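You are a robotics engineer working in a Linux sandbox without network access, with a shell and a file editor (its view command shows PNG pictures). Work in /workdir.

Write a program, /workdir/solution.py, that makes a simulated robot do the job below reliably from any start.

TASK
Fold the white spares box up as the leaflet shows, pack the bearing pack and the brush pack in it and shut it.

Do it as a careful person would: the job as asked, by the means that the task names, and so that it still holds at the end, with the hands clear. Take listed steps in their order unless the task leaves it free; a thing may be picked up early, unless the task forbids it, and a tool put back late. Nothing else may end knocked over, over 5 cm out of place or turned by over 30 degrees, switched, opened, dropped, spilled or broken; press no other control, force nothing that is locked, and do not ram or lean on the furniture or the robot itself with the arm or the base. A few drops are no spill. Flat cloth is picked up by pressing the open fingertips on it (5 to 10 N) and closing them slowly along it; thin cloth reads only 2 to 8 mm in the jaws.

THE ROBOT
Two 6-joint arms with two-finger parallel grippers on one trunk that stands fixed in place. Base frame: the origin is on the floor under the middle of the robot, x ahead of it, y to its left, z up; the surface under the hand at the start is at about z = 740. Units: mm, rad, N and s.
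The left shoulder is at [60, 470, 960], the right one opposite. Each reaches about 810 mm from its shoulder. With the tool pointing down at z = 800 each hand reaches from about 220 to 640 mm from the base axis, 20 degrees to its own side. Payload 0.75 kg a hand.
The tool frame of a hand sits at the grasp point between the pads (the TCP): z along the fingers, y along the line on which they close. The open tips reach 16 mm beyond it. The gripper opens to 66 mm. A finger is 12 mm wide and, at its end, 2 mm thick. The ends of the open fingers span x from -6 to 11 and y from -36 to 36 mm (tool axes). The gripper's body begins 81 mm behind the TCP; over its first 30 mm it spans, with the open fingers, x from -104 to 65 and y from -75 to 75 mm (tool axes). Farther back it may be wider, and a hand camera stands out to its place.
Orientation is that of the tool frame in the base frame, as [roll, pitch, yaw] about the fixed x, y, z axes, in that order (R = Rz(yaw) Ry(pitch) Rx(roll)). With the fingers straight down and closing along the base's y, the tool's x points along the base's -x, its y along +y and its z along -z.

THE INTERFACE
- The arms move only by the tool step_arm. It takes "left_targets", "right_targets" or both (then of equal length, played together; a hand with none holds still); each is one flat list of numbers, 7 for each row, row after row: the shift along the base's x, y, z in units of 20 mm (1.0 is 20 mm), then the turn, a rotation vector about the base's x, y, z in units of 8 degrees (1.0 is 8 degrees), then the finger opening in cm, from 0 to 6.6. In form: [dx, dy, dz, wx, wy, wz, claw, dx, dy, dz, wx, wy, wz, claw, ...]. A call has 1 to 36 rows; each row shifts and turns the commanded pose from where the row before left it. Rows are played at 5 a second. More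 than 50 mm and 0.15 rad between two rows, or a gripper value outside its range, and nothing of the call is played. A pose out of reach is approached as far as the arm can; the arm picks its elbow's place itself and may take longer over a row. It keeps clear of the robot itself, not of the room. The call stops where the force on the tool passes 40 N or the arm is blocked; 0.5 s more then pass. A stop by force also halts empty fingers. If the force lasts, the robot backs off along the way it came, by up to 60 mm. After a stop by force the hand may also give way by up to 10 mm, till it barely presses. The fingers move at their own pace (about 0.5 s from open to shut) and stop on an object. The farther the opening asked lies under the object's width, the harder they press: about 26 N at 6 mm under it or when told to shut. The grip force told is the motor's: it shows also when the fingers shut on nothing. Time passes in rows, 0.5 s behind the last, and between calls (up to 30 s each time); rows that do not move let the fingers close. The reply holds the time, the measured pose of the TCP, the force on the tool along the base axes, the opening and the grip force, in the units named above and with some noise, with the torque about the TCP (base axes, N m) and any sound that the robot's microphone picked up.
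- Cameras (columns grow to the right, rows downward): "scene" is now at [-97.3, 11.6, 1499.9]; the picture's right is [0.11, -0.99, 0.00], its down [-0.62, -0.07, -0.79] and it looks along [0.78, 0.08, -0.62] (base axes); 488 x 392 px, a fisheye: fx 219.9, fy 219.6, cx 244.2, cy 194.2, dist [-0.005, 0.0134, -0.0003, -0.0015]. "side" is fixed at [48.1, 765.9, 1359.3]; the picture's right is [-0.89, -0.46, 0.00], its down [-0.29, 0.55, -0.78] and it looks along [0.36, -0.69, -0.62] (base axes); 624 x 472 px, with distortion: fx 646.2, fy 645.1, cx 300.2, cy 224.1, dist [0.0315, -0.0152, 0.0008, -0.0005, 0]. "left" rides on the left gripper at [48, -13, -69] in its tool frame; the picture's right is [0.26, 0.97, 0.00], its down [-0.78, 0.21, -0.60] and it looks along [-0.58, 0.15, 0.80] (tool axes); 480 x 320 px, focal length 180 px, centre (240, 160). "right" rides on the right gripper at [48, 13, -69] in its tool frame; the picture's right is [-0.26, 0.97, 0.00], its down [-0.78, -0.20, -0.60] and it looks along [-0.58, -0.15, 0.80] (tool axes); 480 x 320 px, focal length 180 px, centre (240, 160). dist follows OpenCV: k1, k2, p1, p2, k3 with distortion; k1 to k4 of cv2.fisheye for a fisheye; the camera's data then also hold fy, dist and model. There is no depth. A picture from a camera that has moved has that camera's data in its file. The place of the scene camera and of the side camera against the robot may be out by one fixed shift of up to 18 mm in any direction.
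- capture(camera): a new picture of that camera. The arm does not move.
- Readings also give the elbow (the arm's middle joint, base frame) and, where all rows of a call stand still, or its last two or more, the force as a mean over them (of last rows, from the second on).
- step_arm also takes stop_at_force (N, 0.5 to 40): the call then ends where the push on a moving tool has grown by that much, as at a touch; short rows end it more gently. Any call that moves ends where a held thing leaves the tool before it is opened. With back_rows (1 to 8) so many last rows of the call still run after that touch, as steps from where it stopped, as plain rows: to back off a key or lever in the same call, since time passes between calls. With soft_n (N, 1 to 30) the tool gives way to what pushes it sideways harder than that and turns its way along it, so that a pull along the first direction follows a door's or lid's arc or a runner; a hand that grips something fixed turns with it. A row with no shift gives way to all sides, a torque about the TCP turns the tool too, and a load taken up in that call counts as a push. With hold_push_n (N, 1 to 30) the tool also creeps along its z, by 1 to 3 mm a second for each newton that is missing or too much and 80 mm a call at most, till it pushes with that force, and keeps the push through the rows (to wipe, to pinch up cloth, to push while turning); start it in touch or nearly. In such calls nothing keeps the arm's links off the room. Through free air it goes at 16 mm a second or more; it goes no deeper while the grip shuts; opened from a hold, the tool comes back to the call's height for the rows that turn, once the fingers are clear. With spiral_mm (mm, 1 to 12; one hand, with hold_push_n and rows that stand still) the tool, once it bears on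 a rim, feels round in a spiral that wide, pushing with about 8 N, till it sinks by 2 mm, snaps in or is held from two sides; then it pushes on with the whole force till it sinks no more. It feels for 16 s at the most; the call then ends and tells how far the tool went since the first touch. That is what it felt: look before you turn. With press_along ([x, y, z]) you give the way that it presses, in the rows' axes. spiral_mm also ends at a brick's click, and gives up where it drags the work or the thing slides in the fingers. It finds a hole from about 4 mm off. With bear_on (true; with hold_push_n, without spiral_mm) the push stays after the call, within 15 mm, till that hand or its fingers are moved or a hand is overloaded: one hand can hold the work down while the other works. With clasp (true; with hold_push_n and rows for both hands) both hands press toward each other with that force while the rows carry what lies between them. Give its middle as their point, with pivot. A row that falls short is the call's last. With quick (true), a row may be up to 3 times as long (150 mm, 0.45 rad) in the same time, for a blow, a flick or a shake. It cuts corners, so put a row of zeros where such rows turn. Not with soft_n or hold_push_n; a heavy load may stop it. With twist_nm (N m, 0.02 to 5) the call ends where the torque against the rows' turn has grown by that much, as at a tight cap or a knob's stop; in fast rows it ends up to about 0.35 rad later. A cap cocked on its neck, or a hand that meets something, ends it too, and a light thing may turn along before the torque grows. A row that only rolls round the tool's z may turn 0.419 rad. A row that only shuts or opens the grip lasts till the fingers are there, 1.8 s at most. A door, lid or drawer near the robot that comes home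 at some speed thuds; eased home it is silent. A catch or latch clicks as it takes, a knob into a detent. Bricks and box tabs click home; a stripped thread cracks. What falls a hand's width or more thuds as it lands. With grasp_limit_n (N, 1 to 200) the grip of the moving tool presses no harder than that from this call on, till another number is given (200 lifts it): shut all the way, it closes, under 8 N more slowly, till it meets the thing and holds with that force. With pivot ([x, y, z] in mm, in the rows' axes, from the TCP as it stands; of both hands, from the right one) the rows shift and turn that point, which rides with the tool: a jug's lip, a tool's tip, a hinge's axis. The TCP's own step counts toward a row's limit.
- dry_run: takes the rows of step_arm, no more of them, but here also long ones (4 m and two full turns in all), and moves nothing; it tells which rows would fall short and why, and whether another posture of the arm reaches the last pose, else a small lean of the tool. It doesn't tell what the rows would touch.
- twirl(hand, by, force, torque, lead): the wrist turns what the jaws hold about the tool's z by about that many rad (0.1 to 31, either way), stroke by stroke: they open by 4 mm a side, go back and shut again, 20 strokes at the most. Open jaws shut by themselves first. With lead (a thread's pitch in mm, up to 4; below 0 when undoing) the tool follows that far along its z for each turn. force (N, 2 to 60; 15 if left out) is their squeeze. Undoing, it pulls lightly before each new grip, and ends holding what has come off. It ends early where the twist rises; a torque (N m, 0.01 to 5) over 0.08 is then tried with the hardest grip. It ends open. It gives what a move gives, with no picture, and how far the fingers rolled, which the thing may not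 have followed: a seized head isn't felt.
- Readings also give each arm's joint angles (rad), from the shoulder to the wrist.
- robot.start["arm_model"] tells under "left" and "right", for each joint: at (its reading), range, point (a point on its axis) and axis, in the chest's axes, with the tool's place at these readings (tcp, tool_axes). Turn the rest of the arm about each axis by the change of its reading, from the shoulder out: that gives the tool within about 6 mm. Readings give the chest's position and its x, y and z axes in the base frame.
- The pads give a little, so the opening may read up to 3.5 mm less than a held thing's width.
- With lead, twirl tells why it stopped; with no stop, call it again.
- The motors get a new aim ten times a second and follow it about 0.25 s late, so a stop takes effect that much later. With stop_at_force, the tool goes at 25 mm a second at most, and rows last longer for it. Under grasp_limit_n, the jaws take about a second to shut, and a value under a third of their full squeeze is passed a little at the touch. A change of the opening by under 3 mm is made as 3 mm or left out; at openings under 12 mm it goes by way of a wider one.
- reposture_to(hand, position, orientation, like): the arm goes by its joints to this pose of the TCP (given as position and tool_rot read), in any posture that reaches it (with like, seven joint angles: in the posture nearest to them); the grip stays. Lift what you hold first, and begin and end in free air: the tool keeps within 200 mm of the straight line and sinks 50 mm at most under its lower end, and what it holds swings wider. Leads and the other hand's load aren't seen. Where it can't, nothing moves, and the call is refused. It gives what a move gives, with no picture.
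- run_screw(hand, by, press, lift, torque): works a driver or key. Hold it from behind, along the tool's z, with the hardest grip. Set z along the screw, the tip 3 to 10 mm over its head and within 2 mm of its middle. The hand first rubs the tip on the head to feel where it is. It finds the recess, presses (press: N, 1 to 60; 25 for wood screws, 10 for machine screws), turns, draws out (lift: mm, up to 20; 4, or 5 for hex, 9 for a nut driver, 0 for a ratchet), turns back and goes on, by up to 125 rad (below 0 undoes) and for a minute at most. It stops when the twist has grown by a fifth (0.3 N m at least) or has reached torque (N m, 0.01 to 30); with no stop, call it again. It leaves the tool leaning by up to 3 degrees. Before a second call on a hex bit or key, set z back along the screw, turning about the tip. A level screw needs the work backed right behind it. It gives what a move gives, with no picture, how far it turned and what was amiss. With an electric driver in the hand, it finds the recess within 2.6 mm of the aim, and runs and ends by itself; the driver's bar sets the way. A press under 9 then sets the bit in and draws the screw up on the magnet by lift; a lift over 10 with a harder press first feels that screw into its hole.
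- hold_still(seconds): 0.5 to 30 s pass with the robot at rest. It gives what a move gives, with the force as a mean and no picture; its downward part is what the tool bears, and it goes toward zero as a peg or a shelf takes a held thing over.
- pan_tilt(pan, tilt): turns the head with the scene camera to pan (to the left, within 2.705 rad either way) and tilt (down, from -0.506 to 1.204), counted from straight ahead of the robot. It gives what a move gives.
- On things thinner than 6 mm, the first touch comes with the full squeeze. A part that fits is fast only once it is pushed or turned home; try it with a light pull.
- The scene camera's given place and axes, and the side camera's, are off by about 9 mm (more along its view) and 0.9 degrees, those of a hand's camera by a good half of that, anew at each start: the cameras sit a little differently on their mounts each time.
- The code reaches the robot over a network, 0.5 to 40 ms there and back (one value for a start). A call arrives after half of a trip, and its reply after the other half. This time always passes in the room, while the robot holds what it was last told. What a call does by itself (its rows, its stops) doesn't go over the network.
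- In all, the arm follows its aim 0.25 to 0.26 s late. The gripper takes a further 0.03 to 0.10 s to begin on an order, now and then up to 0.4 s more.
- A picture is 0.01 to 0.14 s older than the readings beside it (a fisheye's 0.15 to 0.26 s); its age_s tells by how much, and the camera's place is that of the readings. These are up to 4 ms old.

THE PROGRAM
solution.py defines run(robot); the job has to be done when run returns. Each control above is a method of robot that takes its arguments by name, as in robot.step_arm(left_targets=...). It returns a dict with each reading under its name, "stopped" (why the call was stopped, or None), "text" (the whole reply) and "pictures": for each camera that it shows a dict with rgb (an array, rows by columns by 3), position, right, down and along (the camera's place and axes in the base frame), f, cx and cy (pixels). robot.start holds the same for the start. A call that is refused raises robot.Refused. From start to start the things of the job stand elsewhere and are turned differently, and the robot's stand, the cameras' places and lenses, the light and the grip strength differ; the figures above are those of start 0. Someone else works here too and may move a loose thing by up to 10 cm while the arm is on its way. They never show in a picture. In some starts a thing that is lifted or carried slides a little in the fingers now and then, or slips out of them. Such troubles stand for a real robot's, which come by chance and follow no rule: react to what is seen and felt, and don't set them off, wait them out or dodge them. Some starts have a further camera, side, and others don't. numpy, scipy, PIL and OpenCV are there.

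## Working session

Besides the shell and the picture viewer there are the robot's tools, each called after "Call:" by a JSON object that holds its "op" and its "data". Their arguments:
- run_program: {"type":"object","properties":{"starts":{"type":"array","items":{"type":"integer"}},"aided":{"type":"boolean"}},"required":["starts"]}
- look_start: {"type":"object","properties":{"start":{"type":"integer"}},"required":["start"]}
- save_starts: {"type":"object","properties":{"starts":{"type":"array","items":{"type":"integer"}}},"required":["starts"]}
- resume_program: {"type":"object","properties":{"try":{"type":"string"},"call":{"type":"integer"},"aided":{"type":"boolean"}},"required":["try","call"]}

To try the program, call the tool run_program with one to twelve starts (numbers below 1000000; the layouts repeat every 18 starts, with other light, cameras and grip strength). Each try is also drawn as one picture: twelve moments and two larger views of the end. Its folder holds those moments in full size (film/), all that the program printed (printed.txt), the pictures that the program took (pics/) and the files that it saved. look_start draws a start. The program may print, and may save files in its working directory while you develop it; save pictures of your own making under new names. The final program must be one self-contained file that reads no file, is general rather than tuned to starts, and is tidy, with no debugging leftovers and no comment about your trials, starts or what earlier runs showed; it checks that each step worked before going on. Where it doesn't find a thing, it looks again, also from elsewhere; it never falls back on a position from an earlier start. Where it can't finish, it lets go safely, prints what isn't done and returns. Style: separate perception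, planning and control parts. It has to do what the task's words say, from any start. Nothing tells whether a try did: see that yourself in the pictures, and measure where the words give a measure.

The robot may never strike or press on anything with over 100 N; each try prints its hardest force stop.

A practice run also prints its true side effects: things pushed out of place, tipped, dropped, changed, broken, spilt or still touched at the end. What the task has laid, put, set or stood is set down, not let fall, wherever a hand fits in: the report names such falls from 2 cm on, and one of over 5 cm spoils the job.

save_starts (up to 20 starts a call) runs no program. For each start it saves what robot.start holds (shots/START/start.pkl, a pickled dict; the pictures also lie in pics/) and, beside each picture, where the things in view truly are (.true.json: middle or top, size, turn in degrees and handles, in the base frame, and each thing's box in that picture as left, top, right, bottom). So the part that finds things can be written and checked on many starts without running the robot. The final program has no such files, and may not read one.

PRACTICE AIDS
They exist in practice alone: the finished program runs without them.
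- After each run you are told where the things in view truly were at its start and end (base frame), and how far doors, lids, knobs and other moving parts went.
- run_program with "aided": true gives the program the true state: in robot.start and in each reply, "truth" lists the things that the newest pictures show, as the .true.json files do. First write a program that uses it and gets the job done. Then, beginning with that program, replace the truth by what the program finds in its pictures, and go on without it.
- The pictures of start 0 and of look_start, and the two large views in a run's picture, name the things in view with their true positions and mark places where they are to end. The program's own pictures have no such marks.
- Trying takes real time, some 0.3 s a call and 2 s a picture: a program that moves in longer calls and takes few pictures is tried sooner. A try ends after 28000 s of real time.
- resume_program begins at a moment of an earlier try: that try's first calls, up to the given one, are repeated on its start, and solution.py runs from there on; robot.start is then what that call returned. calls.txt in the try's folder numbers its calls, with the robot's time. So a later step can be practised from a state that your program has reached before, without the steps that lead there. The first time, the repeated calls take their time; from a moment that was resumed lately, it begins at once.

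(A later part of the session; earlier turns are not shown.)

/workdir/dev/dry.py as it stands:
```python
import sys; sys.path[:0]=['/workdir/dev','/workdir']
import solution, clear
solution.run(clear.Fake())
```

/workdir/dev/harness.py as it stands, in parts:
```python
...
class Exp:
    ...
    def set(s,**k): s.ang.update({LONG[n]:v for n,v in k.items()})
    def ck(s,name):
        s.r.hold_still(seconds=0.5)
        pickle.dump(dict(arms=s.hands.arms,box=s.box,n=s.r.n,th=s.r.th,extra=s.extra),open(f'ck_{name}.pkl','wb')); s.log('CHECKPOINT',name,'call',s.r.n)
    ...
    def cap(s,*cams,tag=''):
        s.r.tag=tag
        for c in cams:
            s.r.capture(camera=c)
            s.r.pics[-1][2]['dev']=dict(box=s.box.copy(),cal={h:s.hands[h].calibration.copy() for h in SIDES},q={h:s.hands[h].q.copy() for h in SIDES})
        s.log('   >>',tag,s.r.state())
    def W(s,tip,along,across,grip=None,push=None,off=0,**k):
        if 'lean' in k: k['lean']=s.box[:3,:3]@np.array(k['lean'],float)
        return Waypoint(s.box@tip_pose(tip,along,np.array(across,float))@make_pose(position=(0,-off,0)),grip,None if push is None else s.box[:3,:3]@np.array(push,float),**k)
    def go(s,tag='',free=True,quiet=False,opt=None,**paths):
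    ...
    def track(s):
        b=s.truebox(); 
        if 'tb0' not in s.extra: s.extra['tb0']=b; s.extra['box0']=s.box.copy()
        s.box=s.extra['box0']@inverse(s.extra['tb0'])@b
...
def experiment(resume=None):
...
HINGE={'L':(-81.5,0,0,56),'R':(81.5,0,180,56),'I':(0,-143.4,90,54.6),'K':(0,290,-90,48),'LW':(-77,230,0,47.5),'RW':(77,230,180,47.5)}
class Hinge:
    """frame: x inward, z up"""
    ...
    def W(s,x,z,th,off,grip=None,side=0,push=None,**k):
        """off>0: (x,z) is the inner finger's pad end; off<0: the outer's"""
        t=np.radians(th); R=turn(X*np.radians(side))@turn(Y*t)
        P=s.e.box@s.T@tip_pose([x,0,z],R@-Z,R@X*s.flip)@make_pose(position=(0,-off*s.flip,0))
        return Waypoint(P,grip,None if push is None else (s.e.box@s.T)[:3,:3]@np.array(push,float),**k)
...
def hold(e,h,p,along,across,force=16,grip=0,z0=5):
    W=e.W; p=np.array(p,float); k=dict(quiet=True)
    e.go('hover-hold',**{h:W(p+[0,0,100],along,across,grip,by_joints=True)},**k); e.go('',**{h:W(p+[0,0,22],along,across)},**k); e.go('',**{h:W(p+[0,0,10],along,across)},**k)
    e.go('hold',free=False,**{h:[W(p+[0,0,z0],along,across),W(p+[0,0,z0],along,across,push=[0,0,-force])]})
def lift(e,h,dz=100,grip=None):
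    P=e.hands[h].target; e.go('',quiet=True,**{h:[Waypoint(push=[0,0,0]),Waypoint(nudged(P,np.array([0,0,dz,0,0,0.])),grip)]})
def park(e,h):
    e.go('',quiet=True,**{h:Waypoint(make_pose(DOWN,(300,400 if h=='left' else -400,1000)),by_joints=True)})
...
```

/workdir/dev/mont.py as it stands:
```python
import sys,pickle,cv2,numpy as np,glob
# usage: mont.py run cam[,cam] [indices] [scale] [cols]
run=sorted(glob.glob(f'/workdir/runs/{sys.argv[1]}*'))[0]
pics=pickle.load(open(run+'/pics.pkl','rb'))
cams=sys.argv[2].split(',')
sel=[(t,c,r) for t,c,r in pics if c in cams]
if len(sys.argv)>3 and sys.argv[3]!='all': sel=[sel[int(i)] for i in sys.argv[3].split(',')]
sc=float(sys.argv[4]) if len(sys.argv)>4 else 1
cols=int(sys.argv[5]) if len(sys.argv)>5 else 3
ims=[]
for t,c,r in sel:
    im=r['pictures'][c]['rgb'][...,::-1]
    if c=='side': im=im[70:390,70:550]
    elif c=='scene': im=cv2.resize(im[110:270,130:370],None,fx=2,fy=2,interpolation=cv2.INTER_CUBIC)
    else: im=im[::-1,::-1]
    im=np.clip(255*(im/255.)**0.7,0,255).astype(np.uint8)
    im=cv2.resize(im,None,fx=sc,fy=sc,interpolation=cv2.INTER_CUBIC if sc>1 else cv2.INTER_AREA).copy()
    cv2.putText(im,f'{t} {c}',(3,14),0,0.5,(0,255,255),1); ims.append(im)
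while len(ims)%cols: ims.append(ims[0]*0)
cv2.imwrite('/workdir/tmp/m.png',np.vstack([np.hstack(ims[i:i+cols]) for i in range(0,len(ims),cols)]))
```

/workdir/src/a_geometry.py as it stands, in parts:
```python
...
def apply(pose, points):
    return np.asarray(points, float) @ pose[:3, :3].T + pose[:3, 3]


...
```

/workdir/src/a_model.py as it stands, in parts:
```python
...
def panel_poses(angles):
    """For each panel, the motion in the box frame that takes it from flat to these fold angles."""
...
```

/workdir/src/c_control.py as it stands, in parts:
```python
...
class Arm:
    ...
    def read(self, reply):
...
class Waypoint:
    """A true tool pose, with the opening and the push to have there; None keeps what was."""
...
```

```bash
cd /workdir; grep -v CLEAR runs/019_start7/log.txt;  python3 dev/mont.py 019 left,right,side all 0.8 3
```

```text
#95 down: r tip[  48.7 -223.7    6.3] lag[-3.3 -1.3 -2.2] F[-1.1 -0.6  1.7] w66.1/0N |  L=79 R=63
#96 grip: r tip[  49.1 -223.3    5.9] lag[-2.9 -0.8 -2.6] F[-2.  -1.6  4.8] w40.9/33N |  L=79 R=63
#97 up: r tip[  55.5 -219.    63.9] lag[3.6 3.4 3.4] F[-1.4 -0.4 -3.4] w40.9/33N |  L=79 R=63
#99 put: r tip[  37.9 -386.     6.5] lag[-1.6 -0.7 -1. ] F[ 0.5 -0.6  7.6] w40.9/33N |  L=79 R=63
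#104 down: r tip[ -83.9 -241.4    7.8] lag[-1.6  0.1 -0.6] F[1.9 1.7 1.7] w65.8/0N |  L=79 R=63
#105 grip: r tip[ -83.5 -241.8    7.1] lag[-1.2 -0.3 -1.4] F[0.  1.7 9.3] w47.3/33N |  L=79 R=63
#106 up: r tip[ -80.2 -239.8   60.5] lag[2.1 1.7 0. ] F[-1.3 -0.4 -4.8] w47.3/33N |  L=79 R=63
#108 put: r tip[-102.1 -386.8    7.5] lag[-1.7 -3.6  0. ] F[-5.6 -1.9 21.3] w47.3/33N |  L=79 R=63
#115 hold: r tip[ -0.5 -65.2   4.7] lag[-0.5 -0.2 -0.3] F[-7.2 -5.9 22.5] w0.0/25N |  L=79 R=63
#118 over: l tip[31.1 63.5 38.7] lag[8.6 1.5 6.1] F[ 8.7 -4.7 -1.9] w66.1/1N |  L=79 R=117
#120 insist: l tip[22.9 62.  32.3] lag[ 0.5  0.  -0.3] F[-0.8  5.1  3.3] w66.1/0N |  L=79 R=134
#122 rel: l tip[63.4 60.6 32.8] lag[-7.7 -1.4 -6.3] F[-6.4  4.7  0.6] w65.8/0N |  L=79 R=79
#128 grip: l tip[-79.2  56.3  28.7] lag[ 2.3  1.3 -1.3] F[-4.1  4.8  1.3] w1.7/33N |  L=90 R=79
#129 carry: l tip[-80.3  57.5  30. ] lag[ 1.2  2.5 -1. ] F[-3.9  6.4  1.2] w1.7/33N |  L=89 R=79
#130 open: l tip[-83.9  56.1  28.1] lag[ 1.6  1.1 -1.9] F[ 3.2 -5.7 -1.9] w44.8/0N |  L=79 R=79
#131 [404.3 -28.5 739.5] 0.6722745806430207 box [401.0, -30.0, 742.0] yaw 1.0 tilt 0 | L=79 R=79
#132 CHECKPOINT sides call 132
#136 hold: l tip[  0.4 113.6   5.3] lag[0.4 1.6 0.3] F[-6.7  8.4 23. ] w0.0/26N |  L=79 R=79
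#139 grip: r tip[ -84.  -121.9   30.3] lag[-0.7 -3.6 -4.6] F[-0.  -0.3  1. ] w2.0/34N |  LF=-1 L=86 R=79
#140 turn50: r tip[ -50.3 -106.6   34.7] lag[ 2.3 -2.6 -1.8] F[-2.3 -4.  -2.1] w1.7/33N |  LF=49 L=88 B=1 R=79
#140    Tz [-0.14, -0.28, -0.1] dq [-19.3  10.6 -13.5  32.2  17.2 -27.5]
#141 turn100: r tip[-41.5 -72.1  34.7] lag[ 2.4 -0.8 -2.2] F[-1.  -2.4 -1.5] w2.0/33N |  LF=99 L=88 B=1 R=79
#141    Tz [0.02, -0.3, -0.13] dq [-18.   24.8 -40.   36.8  45.5 -25.2]
#142 turn150: r tip[-63.5 -41.8  32.4] lag[-0.2  1.8 -3.5] F[-0.7  0.1 -2.7] w2.0/32N |  LF=150 L=88 B=1 R=79
#142    Tz [0.01, -0.22, -0.1] dq [ -6.8  42.2 -68.7  27.5  77.9 -19. ]
#144 back: r tip[-42.6 -77.1  35.1] lag[ 0.8 -0.2 -1.9] F[ 6.1  4.7 -2.4] w2.0/34N |  LF=93 L=88 B=1 R=79
#145 open: r tip[-43.9 -78.1  36.1] lag[-0.5 -1.2 -0.9] F[ 0.6  0.6 -3.3] w23.8/0N |  LF=90 L=79 R=79
#146 up: r tip[-45.8 -75.2 106. ] lag[ 1.2  1.7 -0.9] F[-1.3 -1.1 -3.7] w23.8/0N |  LF=90 L=79 R=79
#147    >> LF box [399.0, -33.0, 741.0] yaw 0.0 tilt 0 | LF=90 L=79 R=79
#150 grip: r tip[  80.1 -120.3   32.8] lag[-3.1 -2.  -2.1] F[-4.3 -3.4  1.3] w1.7/33N |  LF=89 L=79 RF=-1 R=87
#151 turn50: r tip[  53.1 -105.5   37. ] lag[ 0.4 -1.5  0.5] F[ 0.7 -0.5 -2.1] w1.7/33N |  LF=89 L=79 B=1 RF=49 R=87
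#151    Tz [0.12, -0.01, 0.05] dq [  7.5  10.6 -22.3 -26.9  29.1  17.2]
#152 turn100: r tip[ 45.1 -73.8  38.6] lag[ 1.2 -2.4  1.6] F[-8.  -8.4  1.8] w2.0/33N |  LF=89 L=79 B=1 RF=100 R=86
#152    Tz [0.2, -0.07, -0.05] dq [  4.5  41.7 -85.9 -25.3  97.4  12.5]
#153 turn150: r tip[ 64.4 -46.1  38. ] lag[ 1.1 -2.4  2.1] F[-10.1 -11.    2.8] w2.0/33N |  LF=89 L=79 B=2 RF=150 R=86
#153    Tz [0.35, -0.11, -0.1] dq [  -0.8   83.  -169.3  -10.6  151.     5.4]
#155 back: r tip[ 45.9 -78.3  38.9] lag[ 2.5 -1.3  1.9] F[4.4 3.6 0.2] w2.0/33N |  LF=89 L=79 B=1 RF=92 R=85
#156 open: r tip[ 44.9 -79.2  36.3] lag[ 1.5 -2.3 -0.7] F[ 8.3  6.6 -1.4] w24.4/0N |  LF=89 L=79 RF=89 R=80
#157 up: r tip[ 50.3 -76.6 107.3] lag[3.3 0.3 0.4] F[-1.4 -1.3 -2.7] w24.4/0N |  LF=89 L=79 RF=89 R=80
#159    >> RF box [401.0, -33.0, 741.0] yaw 0.0 tilt 0 | LF=89 L=79 RF=89 R=80
#164 grip: l tip[-80.9  55.5  29.5] lag[ 0.6  0.5 -0.5] F[-5.4  6.8  1.3] w1.7/32N |  LF=89 L=89 RF=89 R=79
#165 carry: l tip[-80.   52.2  33.6] lag[ 1.5 -2.8  2.6] F[ 3.4 -5.4 -3.7] w1.7/33N |  LF=89 L=88 B=1 RF=89 R=79 RW=1
#166 open: l tip[-83.7  53.8  33.1] lag[ 1.8 -1.2  3.1] F[ 4.7 -5.1 -1.5] w45.4/0N |  LF=89 L=79 RF=89 R=79 RW=1
#167 [403.8  28.3 739.5] 0.3207975977807913 box [401.0, 27.0, 741.0] yaw 0.0 tilt 0 | LF=89 L=79 RF=89 R=79 RW=1
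#171 hold: r tip[  -0.1 -112.5    4.8] lag[-0.1 -0.5 -0.2] F[-7.  -7.3 21.8] w0.0/23N |  LF=89 L=79 RF=89 R=79 RW=1
#174 grip: l tip[-83.8 120.5  32.9] lag[-0.6  2.2 -2. ] F[-1.   2.9 10.5] w2.0/33N |  LF=89 L=88 RF=89 R=79 RW=1
#175 turn50: l tip[-52.8 106.6  33.9] lag[-0.1  2.5 -2.6] F[-2.8  7.8  0.8] w1.7/33N |  LF=89 LB=49 L=89 T=1 RF=89 R=79 RW=1
#175    Tz [-0.05, -0.07, 0.0] dq [ 11.6  10.8 -10.4 -23.1  19.1  16.6]
#176 turn100: l tip[-42.8  73.1  34.6] lag[ 1.1  1.7 -2.3] F[-1.6  6.9  1.2] w2.0/33N |  LF=89 LB=99 L=90 T=1 B=-1 RF=89 R=79 RW=1
#176    Tz [-0.14, -0.2, -0.05] dq [ 12.7  23.7 -37.1 -25.2  49.   16.9]
#177 turn150: l tip[-61.9  44.   35.4] lag[ 1.4  0.4 -0.6] F[-0.4  4.7  5.7] w2.0/33N |  LF=89 LB=149 L=91 T=1 F=1 B=-2 RF=89 R=79 RW=1
#177    Tz [-0.39, 0.08, 0.05] dq [  6.6  29.9 -56.3 -12.7  71.1  -0.1]
#179 back: l tip[-43.4  78.4  34.6] lag[-0.1  1.5 -2.4] F[ 5.3 -1.8 -0.4] w2.0/33N |  LF=89 LB=92 L=88 T=1 RF=89 R=79 RW=1
#180 open: l tip[-44.2  77.4  34.4] lag[-0.9  0.5 -2.5] F[ 4.4 -6.  -1.8] w23.8/0N |  LF=89 LB=89 L=79 T=1 RF=89 R=79 RW=1
#181 up: l tip[-49.9  73.7 103.3] lag[-2.9 -3.2 -3.6] F[ 0.1  1.1 -3. ] w23.8/0N |  LF=89 LB=89 L=79 T=1 RF=89 R=79 RW=1
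#184 grip: l tip[ 80.9 119.9  31.7] lag[-2.3  1.6 -3.2] F[-2.7  2.7  1.8] w1.7/33N |  LF=89 LB=89 L=79 T=1 RF=89 R=87 RW=1
#185 turn50: l tip[ 52.6 105.8  36.3] lag[-0.   1.8 -0.3] F[ 1.1 -0.5 -2.8] w2.0/33N |  LF=89 LB=88 L=79 T=1 F=1 B=-1 RF=89 RB=50 R=87 RW=1
#185    Tz [-0.13, -0.09, -0.04] dq [ -6.5   9.5 -17.4  24.1  24.7 -15.7]
#186 turn100: l tip[45.  73.8 38.8] lag[1.  2.5 1.8] F[-7.1  7.9  2.4] w2.0/33N |  LF=89 LB=88 L=79 T=1 F=2 B=-2 RF=89 RB=101 R=87 RW=1
#186    Tz [-0.21, -0.03, 0.09] dq [ -7.3  33.9 -71.4  32.1  83.7 -34.1]
#187 turn150: l tip[65.  48.6 38.5] lag[1.7 4.9 2.6] F[-8.5 11.   3.1] w1.7/33N |  LF=89 LB=88 L=79 T=1 F=2 B=-2 RF=89 RB=150 R=85 RW=1
#187    Tz [-0.19, 0.04, -0.07] dq [   2.9   69.2 -143.5   15.2  138.    -8.8]
#189 back: l tip[47.4 79.2 39.1] lag[4.1 2.3 2.1] F[ 8.3 -5.1 -0.8] w2.0/33N |  LF=89 LB=88 L=79 T=1 F=1 B=-2 RF=89 RB=93 R=84 RW=1
#190 open: l tip[46.  81.  36.6] lag[ 2.7  4.1 -0.4] F[ 7.9 -7.  -1.4] w23.8/0N |  LF=89 LB=88 L=79 T=1 RF=89 RB=90 R=80 RW=1
#191 up: l tip[ 50.9  77.7 105.4] lag[ 3.9  0.8 -1.5] F[-0.3  0.  -3.2] w23.8/0N |  LF=89 LB=88 L=79 T=1 RF=89 RB=90 R=80 RW=1
#194    >> ears box [403.0, 28.0, 742.0] yaw 0.0 tilt 0 | LF=89 LB=88 L=79 T=1 RF=89 RB=90 R=80 RW=1
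#195 CHECKPOINT ears call 195
```

```bash
cd /workdir; cat >> dev/harness.py <<'EOF'
HINGE['O']=(0,0,90,0)
def chain(F,T,I,r=40):
    p=apply(panel_poses({'front wall':F,'wall top':T,'inner wall':I})['inner wall'],[0,-143.4-r,0]); return p[1],p[2]
def pinch_roll(e,h,H,top=42,z0=4.5,tag='',wait=0):
    G=lambda t,p,free=False,**k:e.go(tag+t,free=free,**{h:p},**k)
    w=min(66,H.r+10); A=lambda th,z=0,w=w,**k:H.W(6.5,z0+z,th,w/2,**k)
    G('h1',A(-2.4,80,grip=w,by_joints=True),True,quiet=True); G('h2',A(-2.4,20),True,quiet=True); G('h3',A(-2.4,7),True,quiet=True)
    G('press',[A(-2.4,rows=2),A(-2.4,push=[0,0,-18],rows=2)])
    G('close',[A(-2.4,w=w-4,grip=w-13,rows=1),A(-2.4,w=w-4,rows=3)],opt=dict(grasp_limit_n=8))
    G('roll',A(top,w=w-4-top/10,rows=10))
    if wait: e.r.hold_still(seconds=wait)
    G('back',[A(top-10,grip=66,w=66,rows=4),A(0,w=66,rows=5)])
EOF
cat > solution.py <<'EOF'
import sys; sys.path.insert(0,'/workdir/dev')
from harness import *
@experiment(('019','ears'))
def run(e):
    e.set(L=80,R=80,LF=89,RF=89,LB=89,RB=89)
    park(e,'left')
    pinch_roll(e,'right',Hinge(e,'I',0,-1),top=24,wait=4); lift(e,'right',60); e.track()
    hold(e,'left',[0,60,0],[0,-0.7,-1],[0,1,0]); e.track()
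    e.ck('front')
    O=Hinge(e,'O',0,-1); G=lambda t,p,free=False,**k:e.go(t,free=free,right=p,**k)
    G('h',O.W(-215,60,-30,0,0,by_joints=True),True,quiet=True); G('h',O.W(-207,8,-30,0),True)
    P=lambda v,z,th,w=0,**k:O.W(v,z+2.5,th,w/2,w,speed=6,**k)
    G('a',[P(-196,5,-30),P(-190,20,-30),P(-178,40,-30)])
    G('b',P(-155,66,-25)); G('c',P(-130,83,-20)); e.cap('side',tag='c'); G('d',P(-100,88,-10)); G('e',P(-72,80,0)); e.cap('side','left',tag='e')
    G('open',P(-60,74,0,62,rows=8))
    G('f',P(-50,58,0,62)); e.cap('side','left',tag='f'); G('g',P(-45,42,0,54)); G('h',P(-48,30,0,40)); e.cap('side','left',tag='h')
    G('i',P(-58,22,0,28)); G('j',P(-68,18,0,16)); e.cap('side','left',tag='j')
    G('k',[P(-73,18,0,10),Waypoint(grip=0),Waypoint(rows=4)],opt=dict(grasp_limit_n=200)); e.cap('side','left',tag='k')
    G('rel',P(-58,18,0,40,rows=5)); lift(e,'right',90); e.cap('side','left','right',tag='end')
EOF
python3 dev/dry.py; python3 -c "
import sys; sys.path.insert(0,'dev')
from harness import *
for a in [(0,0,16),(15,6,20),(30,12,25),(45,20,30),(60,28,36),(70,40,45),(70,55,55),(85,65,65),(90,80,80),(90,90,90)]: print(a,np.array(chain(*a)),np.array(chain(*a,54.6)))"
```

```text
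   CLEAR h limit=1
   CLEAR h limit=8
FAILURE the right hand can't reach [ 407. -156.  796.]
(0, 0, 16) [-182.3   11.1] [-196.3   15.1]
(15, 6, 20) [-172.2   43.3] [-183.2   52.8]
(30, 12, 25) [-151.3   69.7] [-157.    83.2]
(45, 20, 30) [-121.4   86.5] [-120.1  101. ]
(60, 28, 36) [-88.2  89.8] [-80.1 101.9]
(70, 40, 45) [-62.5  77.7] [-49.3  83.9]
(70, 55, 55) [-56.6  60.2] [-42.   60.2]
(85, 65, 65) [-47.   37.9] [-35.   29.6]
(90, 80, 80) [-60.   20.6] [-55.    6.9]
(90, 90, 90) [-73.4  16.6] [-73.4   2. ]
```

```bash
cd /workdir; python3 - <<'EOF'
s=open('solution.py').read()
s=s.replace("Hinge(e,'I',0,-1)","Hinge(e,'I',0,1)").replace("Hinge(e,'O',0,-1)","Hinge(e,'O',0,1)")
s=s.replace("[P(-196,5,-30),P(-190,20,-30),P(-178,40,-30)]","[P(-196,3,-30),P(-191,20,-30),P(-182,38,-30)]").replace("P(-155,66,-25)","P(-156,67,-25)").replace("P(-130,83,-20)","P(-123,85,-20)").replace("P(-100,88,-10)","P(-90,88,-10)").replace("P(-72,80,0)","P(-66,79,0)").replace("P(-60,74,0,62","P(-58,76,0,62").replace("P(-50,58,0,62)","P(-53,58,0,62)").replace("P(-45,42,0,54)","P(-48,42,0,52)").replace("P(-48,30,0,40)","P(-52,30,0,36)")
open('solution.py','w').write(s)
EOF
python3 dev/dry.py
```

```text
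(no output)
```

Call:
{"op": "resume_program", "data": {"try": "runs/019_start7", "call": 195, "aided": true}}

```text
start 7: the program ran to its end; ended at 450 s after 45 calls; force stops 0; side effects: spares box is still touched; picture: runs/020_start7/film.png
truly, at the start (base frame, mm): white spares box middle [476.0, 82.0, 741.0], turned 12.0 degrees; bearing pack middle [326.0, -228.0, 748.0], turned 3.0 degrees; white spares box inside top [475.0, 83.0, 743.0], turned 12.0 degrees; brush pack middle [459.0, -205.0, 748.0], turned 6.0 degrees; white spares box left front ear middle [392.0, -46.0, 741.0], turned to -0.0 degrees (shut 90.0, open 0.0); white spares box left back ear middle [346.0, 164.0, 741.0], turned to 0.0 degrees (shut 90.0, open 0.0); white spares box inner wall middle [512.0, -85.0, 741.0], turned to -0.0 degrees (shut 90.0, open 0.0); white spares box left side middle [369.0, 59.0, 741.0], turned to -0.0 degrees (shut 90.0, open 0.0); white spares box wall top middle [506.0, -55.0, 741.0], turned to -0.0 degrees (shut 90.0, open 0.0); white spares box front wall middle [499.0, -25.0, 741.0], turned to -0.0 degrees (shut 90.0, open 0.0); white spares box left lid wing middle [334.0, 273.0, 741.0], turned to 0.0 degrees (shut 90.0, open 0.0); white spares box back wall middle [453.0, 189.0, 741.0], turned to -0.0 degrees (shut 90.0, open 0.0); white spares box lid middle [430.0, 290.0, 741.0], turned to 0.0 degrees (shut 90.0, open 0.0); white spares box right front ear middle [605.0, 0.0, 741.0], turned to -0.0 degrees (shut 90.0, open 0.0); white spares box right back ear middle [559.0, 210.0, 741.0], turned to 0.0 degrees (shut 90.0, open 0.0); white spares box right side middle [582.0, 105.0, 741.0], turned to -0.0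 degrees (shut 90.0, open 0.0)
truly, at the end (base frame, mm): white spares box middle [404.0, 28.0, 741.0], turned 0.0 degrees; bearing pack middle [311.0, -375.0, 748.0], turned 0.0 degrees; white spares box inside top [404.0, 29.0, 743.0], turned 0.0 degrees; brush pack middle [452.0, -373.0, 748.0], turned 0.0 degrees; white spares box back wall middle [403.0, 137.0, 742.0], turned to 0.2 degrees (shut 90.0, open 0.0); white spares box right back ear middle [461.0, 107.0, 774.0], turned to 89.4 degrees (shut 90.0, open 0.0); white spares box left back ear middle [346.0, 106.0, 774.0], turned to 88.4 degrees (shut 90.0, open 0.0); white spares box right front ear middle [462.0, -51.0, 774.0], turned to 88.9 degrees (shut 90.0, open 0.0); white spares box left front ear middle [347.0, -51.0, 774.0], turned to 89.2 degrees (shut 90.0, open 0.0); white spares box right side middle [490.0, 28.0, 769.0], turned to 79.8 degrees (shut 90.0, open 0.0); white spares box left side middle [317.0, 27.0, 769.0], turned to 79.3 degrees (shut 90.0, open 0.0); white spares box front wall middle [405.0, -82.0, 742.0], turned to 0.0 degrees (shut 90.0, open 0.0); white spares box wall top middle [405.0, -112.0, 742.0], turned to 0.7 degrees (shut 90.0, open 0.0); white spares box lid middle [402.0, 241.0, 742.0], turned to -0.2 degrees (shut 90.0, open 0.0); white spares box inner wall middle [405.0, -143.0, 742.0], turned to -0.4 degrees (shut 90.0, open 0.0); white spares box right lid wing middle [501.0, 245.0, 742.0], turned to 0.8 degrees (shut 90.0, open 0.0)
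truly, parts that move: white spares box left front ear turns from 90 (shut) to 0 (open) degrees: -0 at the start, -0.8 to 150.9 on the way, 89.2 at the end; white spares box left back ear turns from 90 (shut) to 0 (open) degrees: 0 at the start, -0.3 to 149.4 on the way, 88.4 at the end; white spares box inner wall turns from 90 (shut) to 0 (open) degrees: -0 at the start, -0.4 to 14.5 on the way, -0.4 at the end; white spares box left side turns from 90 (shut) to 0 (open) degrees: -0 at the start, -0 to 90.9 on the way, 79.3 at the end; white spares box wall top turns from 90 (shut) to 0 (open) degrees: -0 at the start, -0.1 to 14.3 on the way, 0.7 at the end; white spares box front wall turns from 90 (shut) to 0 (open) degrees: -0 at the start, -0.2 to 2.2 on the way, 0 at the end; white spares box left lid wing turns from 90 (shut) to 0 (open) degrees: 0 at the start, 0 to 0.2 on the way, 0.1 at the end; white spares box back wall turns from 90 (shut) to 0 (open) degrees: -0 at the start, -1.6 to 2.1 on the way, 0.2 at the end
```

```bash
cd /workdir; grep -v CLEAR runs/020_start7/log.txt | grep -v '>>';  python3 dev/mont.py 020 left,side all 0.8 4
```

```text
#200 press: r tip[  -1.3 -169.8    2.6] lag[-1.3 -0.6 -0.5] F[ 0.6  2.1 24.2] w64.7/0N |  LF=89 LB=88 L=79 T=1 RF=89 RB=90 R=80 RW=1
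#201 close: r tip[  -1.4 -168.4    2.5] lag[-1.4 -1.2 -0.7] F[-3.9 -3.4 19.5] w58.5/9N |  LF=89 LB=88 L=79 T=1 RF=89 RB=90 R=80 RW=1
#202 roll: r tip[  -1.1 -165.4   15.6] lag[-1.1 -1.9 -0.7] F[-8.4 -9.  23.2] w57.4/6N |  LF=89 LB=88 I=14 L=79 T=14 RF=89 RB=90 R=80 RW=1
#204 back: r tip[  -0.8 -171.3    3.7] lag[-0.8 -1.4 -0.8] F[3.  5.4 8.5] w66.1/0N |  LF=89 LB=88 L=79 T=1 RF=89 RB=89 R=80 RW=1
#209 hold: l tip[ 0.9 59.4  4.5] lag[ 0.9 -0.6 -0.5] F[-3.1  2.3 21.5] w0.0/25N |  LF=89 LB=88 L=79 T=1 RF=89 RB=89 R=80 RW=1
#210 CHECKPOINT front call 210
#212 h: r tip[  -2.3 -206.6    7.4] lag[-2.3  0.4 -0.6] F[-3.6 -2.4  1.4] w16.0/0N |  LF=89 LB=88 L=79 T=1 RF=89 RB=89 R=80 RW=1
#213 a: r tip[   0.4 -181.1   40.6] lag[0.4 0.9 0.1] F[-1.  -1.6 -3.4] w0.0/23N |  LF=89 LB=88 L=79 T=1 RF=89 RB=89 R=80 RW=1
#214 b: r tip[   1.  -157.    68.9] lag[ 1.  -1.  -0.6] F[-0.6 -0.5 -3.1] w0.0/22N |  LF=89 LB=88 L=79 T=1 RF=89 RB=89 R=80 RW=1
#215 c: r tip[   0.9 -124.8   81.4] lag[ 0.9 -1.8 -6.1] F[-4.4 -4.4  0.3] w0.0/22N |  LF=89 LB=88 L=79 T=1 RF=89 RB=89 R=80 RW=1
#217 d: r tip[  1.6 -92.1  84.9] lag[ 1.6 -2.1 -5.6] F[-5.2 -5.6 -0.4] w0.0/22N |  LF=89 LB=88 L=79 T=1 RF=89 RB=89 R=80 RW=1
#218 e: r tip[  1.1 -68.5  74.5] lag[ 1.1 -2.5 -7. ] F[-6.2 -8.7  0.3] w0.0/22N |  LF=89 LB=88 L=79 T=1 RF=89 RB=89 R=80 RW=1
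#221 open: r tip[  2.5 -91.5  72.1] lag[ 2.5 -2.5 -6.4] F[ 6.6  6.5 -0.7] w61.9/0N |  LF=89 LB=88 L=79 T=1 RF=89 RB=89 R=80 RW=1
#222 f: r tip[  1.7 -87.   54.4] lag[ 1.7 -3.  -6.1] F[-4.5 -6.1  1.5] w61.9/0N |  LF=89 LB=88 L=79 T=1 RF=89 RB=89 R=80 RW=1
#225 g: r tip[  0.8 -77.5  38.2] lag[ 0.8 -3.5 -6.3] F[-5.3 -5.8  0.6] w52.9/0N |  LF=89 LB=88 L=79 T=1 RF=89 RB=89 R=80 RW=1
#226 h: r tip[  1.5 -73.2  26. ] lag[ 1.5 -3.2 -6.5] F[-5.8 -6.9  1.4] w37.8/0N |  LF=89 LB=88 L=79 T=1 RF=89 RB=89 R=80 RW=1
#229 i: r tip[ -0.3 -74.7  17.5] lag[-0.3 -2.7 -7. ] F[2.2 2.  1.8] w28.8/0N |  LF=89 LB=88 L=79 T=1 RF=89 RB=89 R=80 RW=1
#230 j: r tip[  0.3 -79.6  12.5] lag[ 0.3 -3.6 -8. ] F[ 6.4  7.1 -3. ] w19.9/0N |  LF=89 LB=88 L=79 T=1 RF=89 RB=89 R=80 RW=1
#233 k: r tip[ -0.1 -82.   14. ] lag[-0.1 -4.  -6.5] F[ 6.1  6.5 -2.3] w0.0/26N |  LF=89 LB=88 L=79 T=1 RF=89 RB=89 R=80 RW=1
#236 rel: r tip[ -0.2 -82.   14.3] lag[-0.2 -4.  -6.2] F[ 3.2  3.8 -2.5] w39.8/0N |  LF=89 LB=88 L=79 T=1 RF=89 RB=89 R=80 RW=1
```

View /workdir/tmp/m.png

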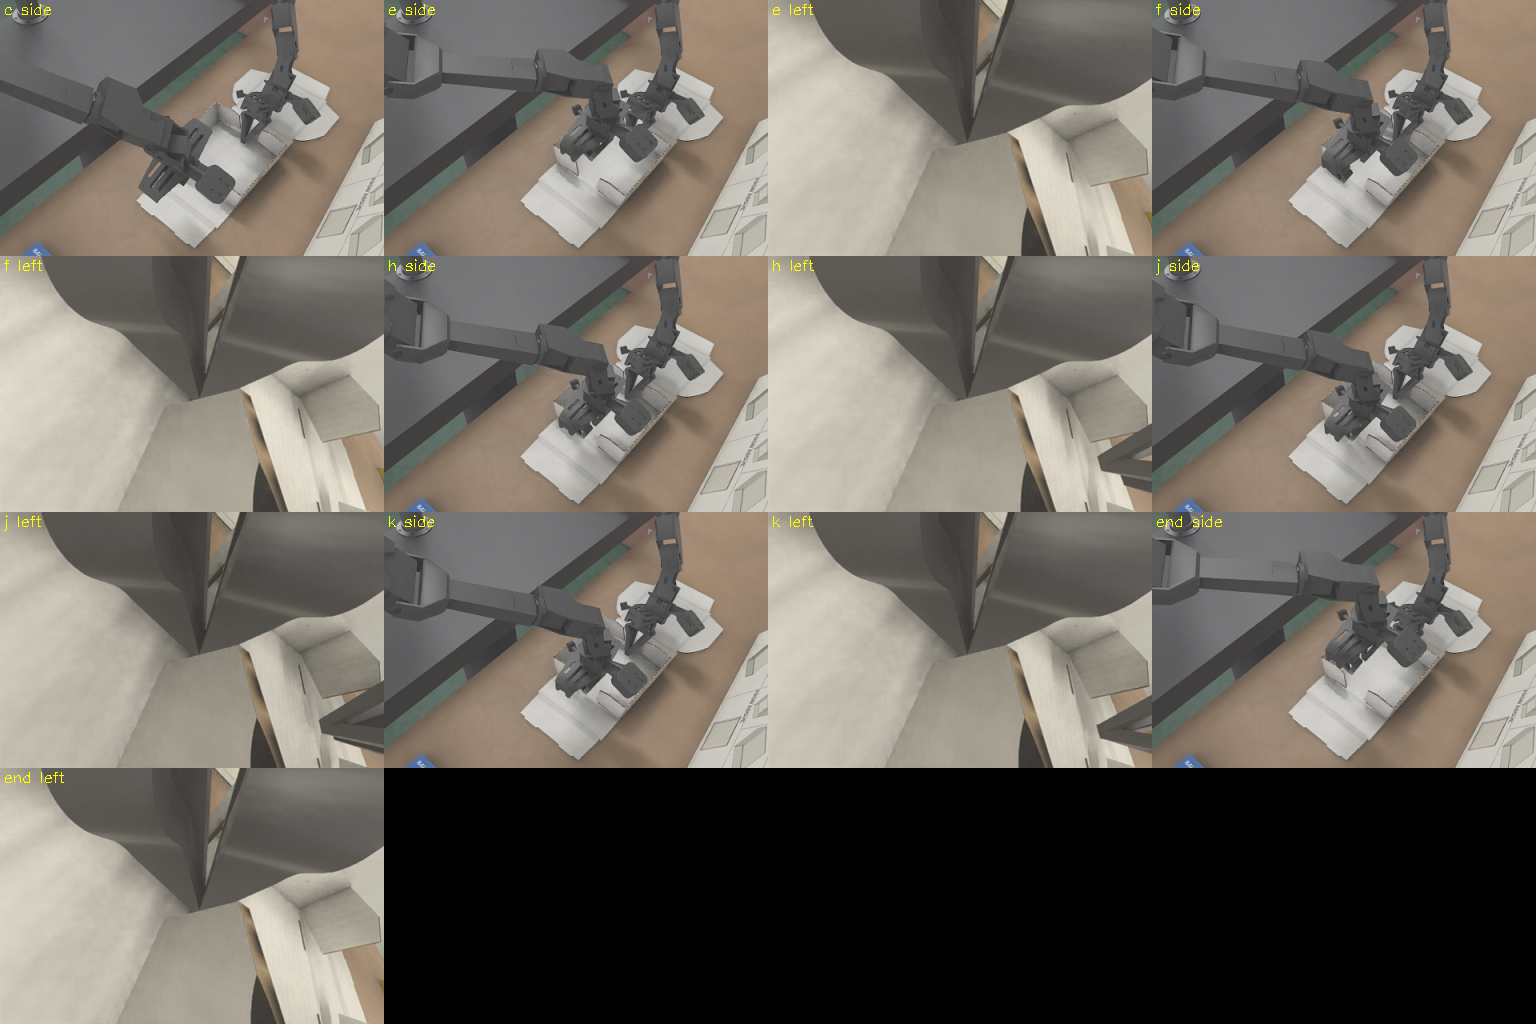

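```bash
cd /workdir && ls -la . src dev runs && wc -l src/* dev/*.py && cat solution.py
```

```text
.:
total 40
drwxr-xr-x  9 agent agent 4096 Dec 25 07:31 .
drwxr-xr-x 22 root  root  4096 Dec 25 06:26 ..
drwxr-xr-x  3 agent agent 4096 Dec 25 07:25 dev
drwxr-xr-x  2 agent agent 4096 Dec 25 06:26 pics
drwxr-xr-x 22 agent agent 4096 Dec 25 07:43 runs
drwxr-xr-x 20 agent agent 4096 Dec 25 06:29 shots
-rw-r--r--  1 agent agent 1238 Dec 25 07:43 solution.py
drwxr-xr-x  2 agent agent 4096 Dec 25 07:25 src
drwxr-xr-x  3 agent agent 4096 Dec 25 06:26 start0
drwxr-xr-x  2 agent agent 4096 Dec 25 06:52 tmp

dev:
total 68
drwxr-xr-x 3 agent agent  4096 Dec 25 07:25 .
drwxr-xr-x 9 agent agent  4096 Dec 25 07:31 ..
drwxr-xr-x 2 agent agent  4096 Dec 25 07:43 __pycache__
-rw-r--r-- 1 agent agent  1815 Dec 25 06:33 camlib.py
-rw-r--r-- 1 agent agent  2048 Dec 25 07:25 clear.py
-rw-r--r-- 1 agent agent   103 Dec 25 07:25 dry.py
-rw-r--r-- 1 agent agent  4306 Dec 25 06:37 explib.py
-rw-r--r-- 1 agent agent  1075 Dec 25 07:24 grip.py
-rw-r--r-- 1 agent agent 16215 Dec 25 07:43 harness.py
-rw-r--r-- 1 agent agent  1793 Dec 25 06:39 kin.py
-rw-r--r-- 1 agent agent   168 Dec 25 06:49 lib.py
-rw-r--r-- 1 agent agent  1075 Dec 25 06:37 mont.py
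-rw-r--r-- 1 agent agent  1019 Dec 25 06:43 plot.py

runs:
total 88
drwxr-xr-x 22 agent agent 4096 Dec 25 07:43 .
drwxr-xr-x  9 agent agent 4096 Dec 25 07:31 ..
drwxr-xr-x  3 agent agent 4096 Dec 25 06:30 002_start4
drwxr-xr-x  4 agent agent 4096 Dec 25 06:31 003_start0
drwxr-xr-x  4 agent agent 4096 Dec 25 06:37 004_start0
drwxr-xr-x  4 agent agent 4096 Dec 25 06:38 005_start7
drwxr-xr-x  4 agent agent 4096 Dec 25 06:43 006_start3
drwxr-xr-x  4 agent agent 4096 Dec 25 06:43 006_start8
drwxr-xr-x  4 agent agent 4096 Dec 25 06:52 007_start7
drwxr-xr-x  4 agent agent 4096 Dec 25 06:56 008_start7
drwxr-xr-x  4 agent agent 4096 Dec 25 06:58 009_start7
drwxr-xr-x  4 agent agent 4096 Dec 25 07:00 010_start7
drwxr-xr-x  4 agent agent 4096 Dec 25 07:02 011_start7
drwxr-xr-x  4 agent agent 4096 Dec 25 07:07 012_start7
drwxr-xr-x  4 agent agent 4096 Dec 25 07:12 013_start7
drwxr-xr-x  4 agent agent 4096 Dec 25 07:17 014_start7
drwxr-xr-x  3 agent agent 4096 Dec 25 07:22 015_start7
drwxr-xr-x  3 agent agent 4096 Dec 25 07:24 016_start7
drwxr-xr-x  4 agent agent 4096 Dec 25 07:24 017_start7
drwxr-xr-x  4 agent agent 4096 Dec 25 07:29 018_start7
drwxr-xr-x  4 agent agent 4096 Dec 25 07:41 019_start7
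drwxr-xr-x  4 agent agent 4096 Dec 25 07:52 020_start7

src:
total 48
drwxr-xr-x 2 agent agent 4096 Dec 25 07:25 .
drwxr-xr-x 9 agent agent 4096 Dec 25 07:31 ..
-rw-r--r-- 1 agent agent 4735 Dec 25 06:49 a_geometry.py
-rw-r--r-- 1 agent agent 4396 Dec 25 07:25 a_model.py
-rw-r--r-- 1 agent agent 9249 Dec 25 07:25 b_perception.py
-rw-r--r-- 1 agent agent 8491 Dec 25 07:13 c_control.py
  132 src/a_geometry.py
   90 src/a_model.py
  178 src/b_perception.py
  179 src/c_control.py
   38 dev/camlib.py
   29 dev/clear.py
    3 dev/dry.py
   74 dev/explib.py
   17 dev/grip.py
  239 dev/harness.py
   31 dev/kin.py
    4 dev/lib.py
   20 dev/mont.py
   15 dev/plot.py
 1049 total
import sys; sys.path.insert(0,'/workdir/dev')
from harness import *
@experiment(('019','ears'))
def run(e):
    e.set(L=80,R=80,LF=89,RF=89,LB=89,RB=89)
    park(e,'left')
    pinch_roll(e,'right',Hinge(e,'I',0,1),top=24,wait=4); lift(e,'right',60); e.track()
    hold(e,'left',[0,60,0],[0,-0.7,-1],[0,1,0]); e.track()
    e.ck('front')
    O=Hinge(e,'O',0,1); G=lambda t,p,free=False,**k:e.go(t,free=free,right=p,**k)
    G('h',O.W(-215,60,-30,0,0,by_joints=True),True,quiet=True); G('h',O.W(-207,8,-30,0),True)
    P=lambda v,z,th,w=0,**k:O.W(v,z+2.5,th,w/2,w,speed=6,**k)
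    G('a',[P(-196,3,-30),P(-191,20,-30),P(-182,38,-30)])
    G('b',P(-156,67,-25)); G('c',P(-123,85,-20)); e.cap('side',tag='c'); G('d',P(-90,88,-10)); G('e',P(-66,79,0)); e.cap('side','left',tag='e')
    G('open',P(-58,76,0,62,rows=8))
    G('f',P(-53,58,0,62)); e.cap('side','left',tag='f'); G('g',P(-48,42,0,52)); G('h',P(-52,30,0,36)); e.cap('side','left',tag='h')
    G('i',P(-58,22,0,28)); G('j',P(-68,18,0,16)); e.cap('side','left',tag='j')
    G('k',[P(-73,18,0,10),Waypoint(grip=0),Waypoint(rows=4)],opt=dict(grasp_limit_n=200)); e.cap('side','left',tag='k')
    G('rel',P(-58,18,0,40,rows=5)); lift(e,'right',90); e.cap('side','left','right',tag='end')
```

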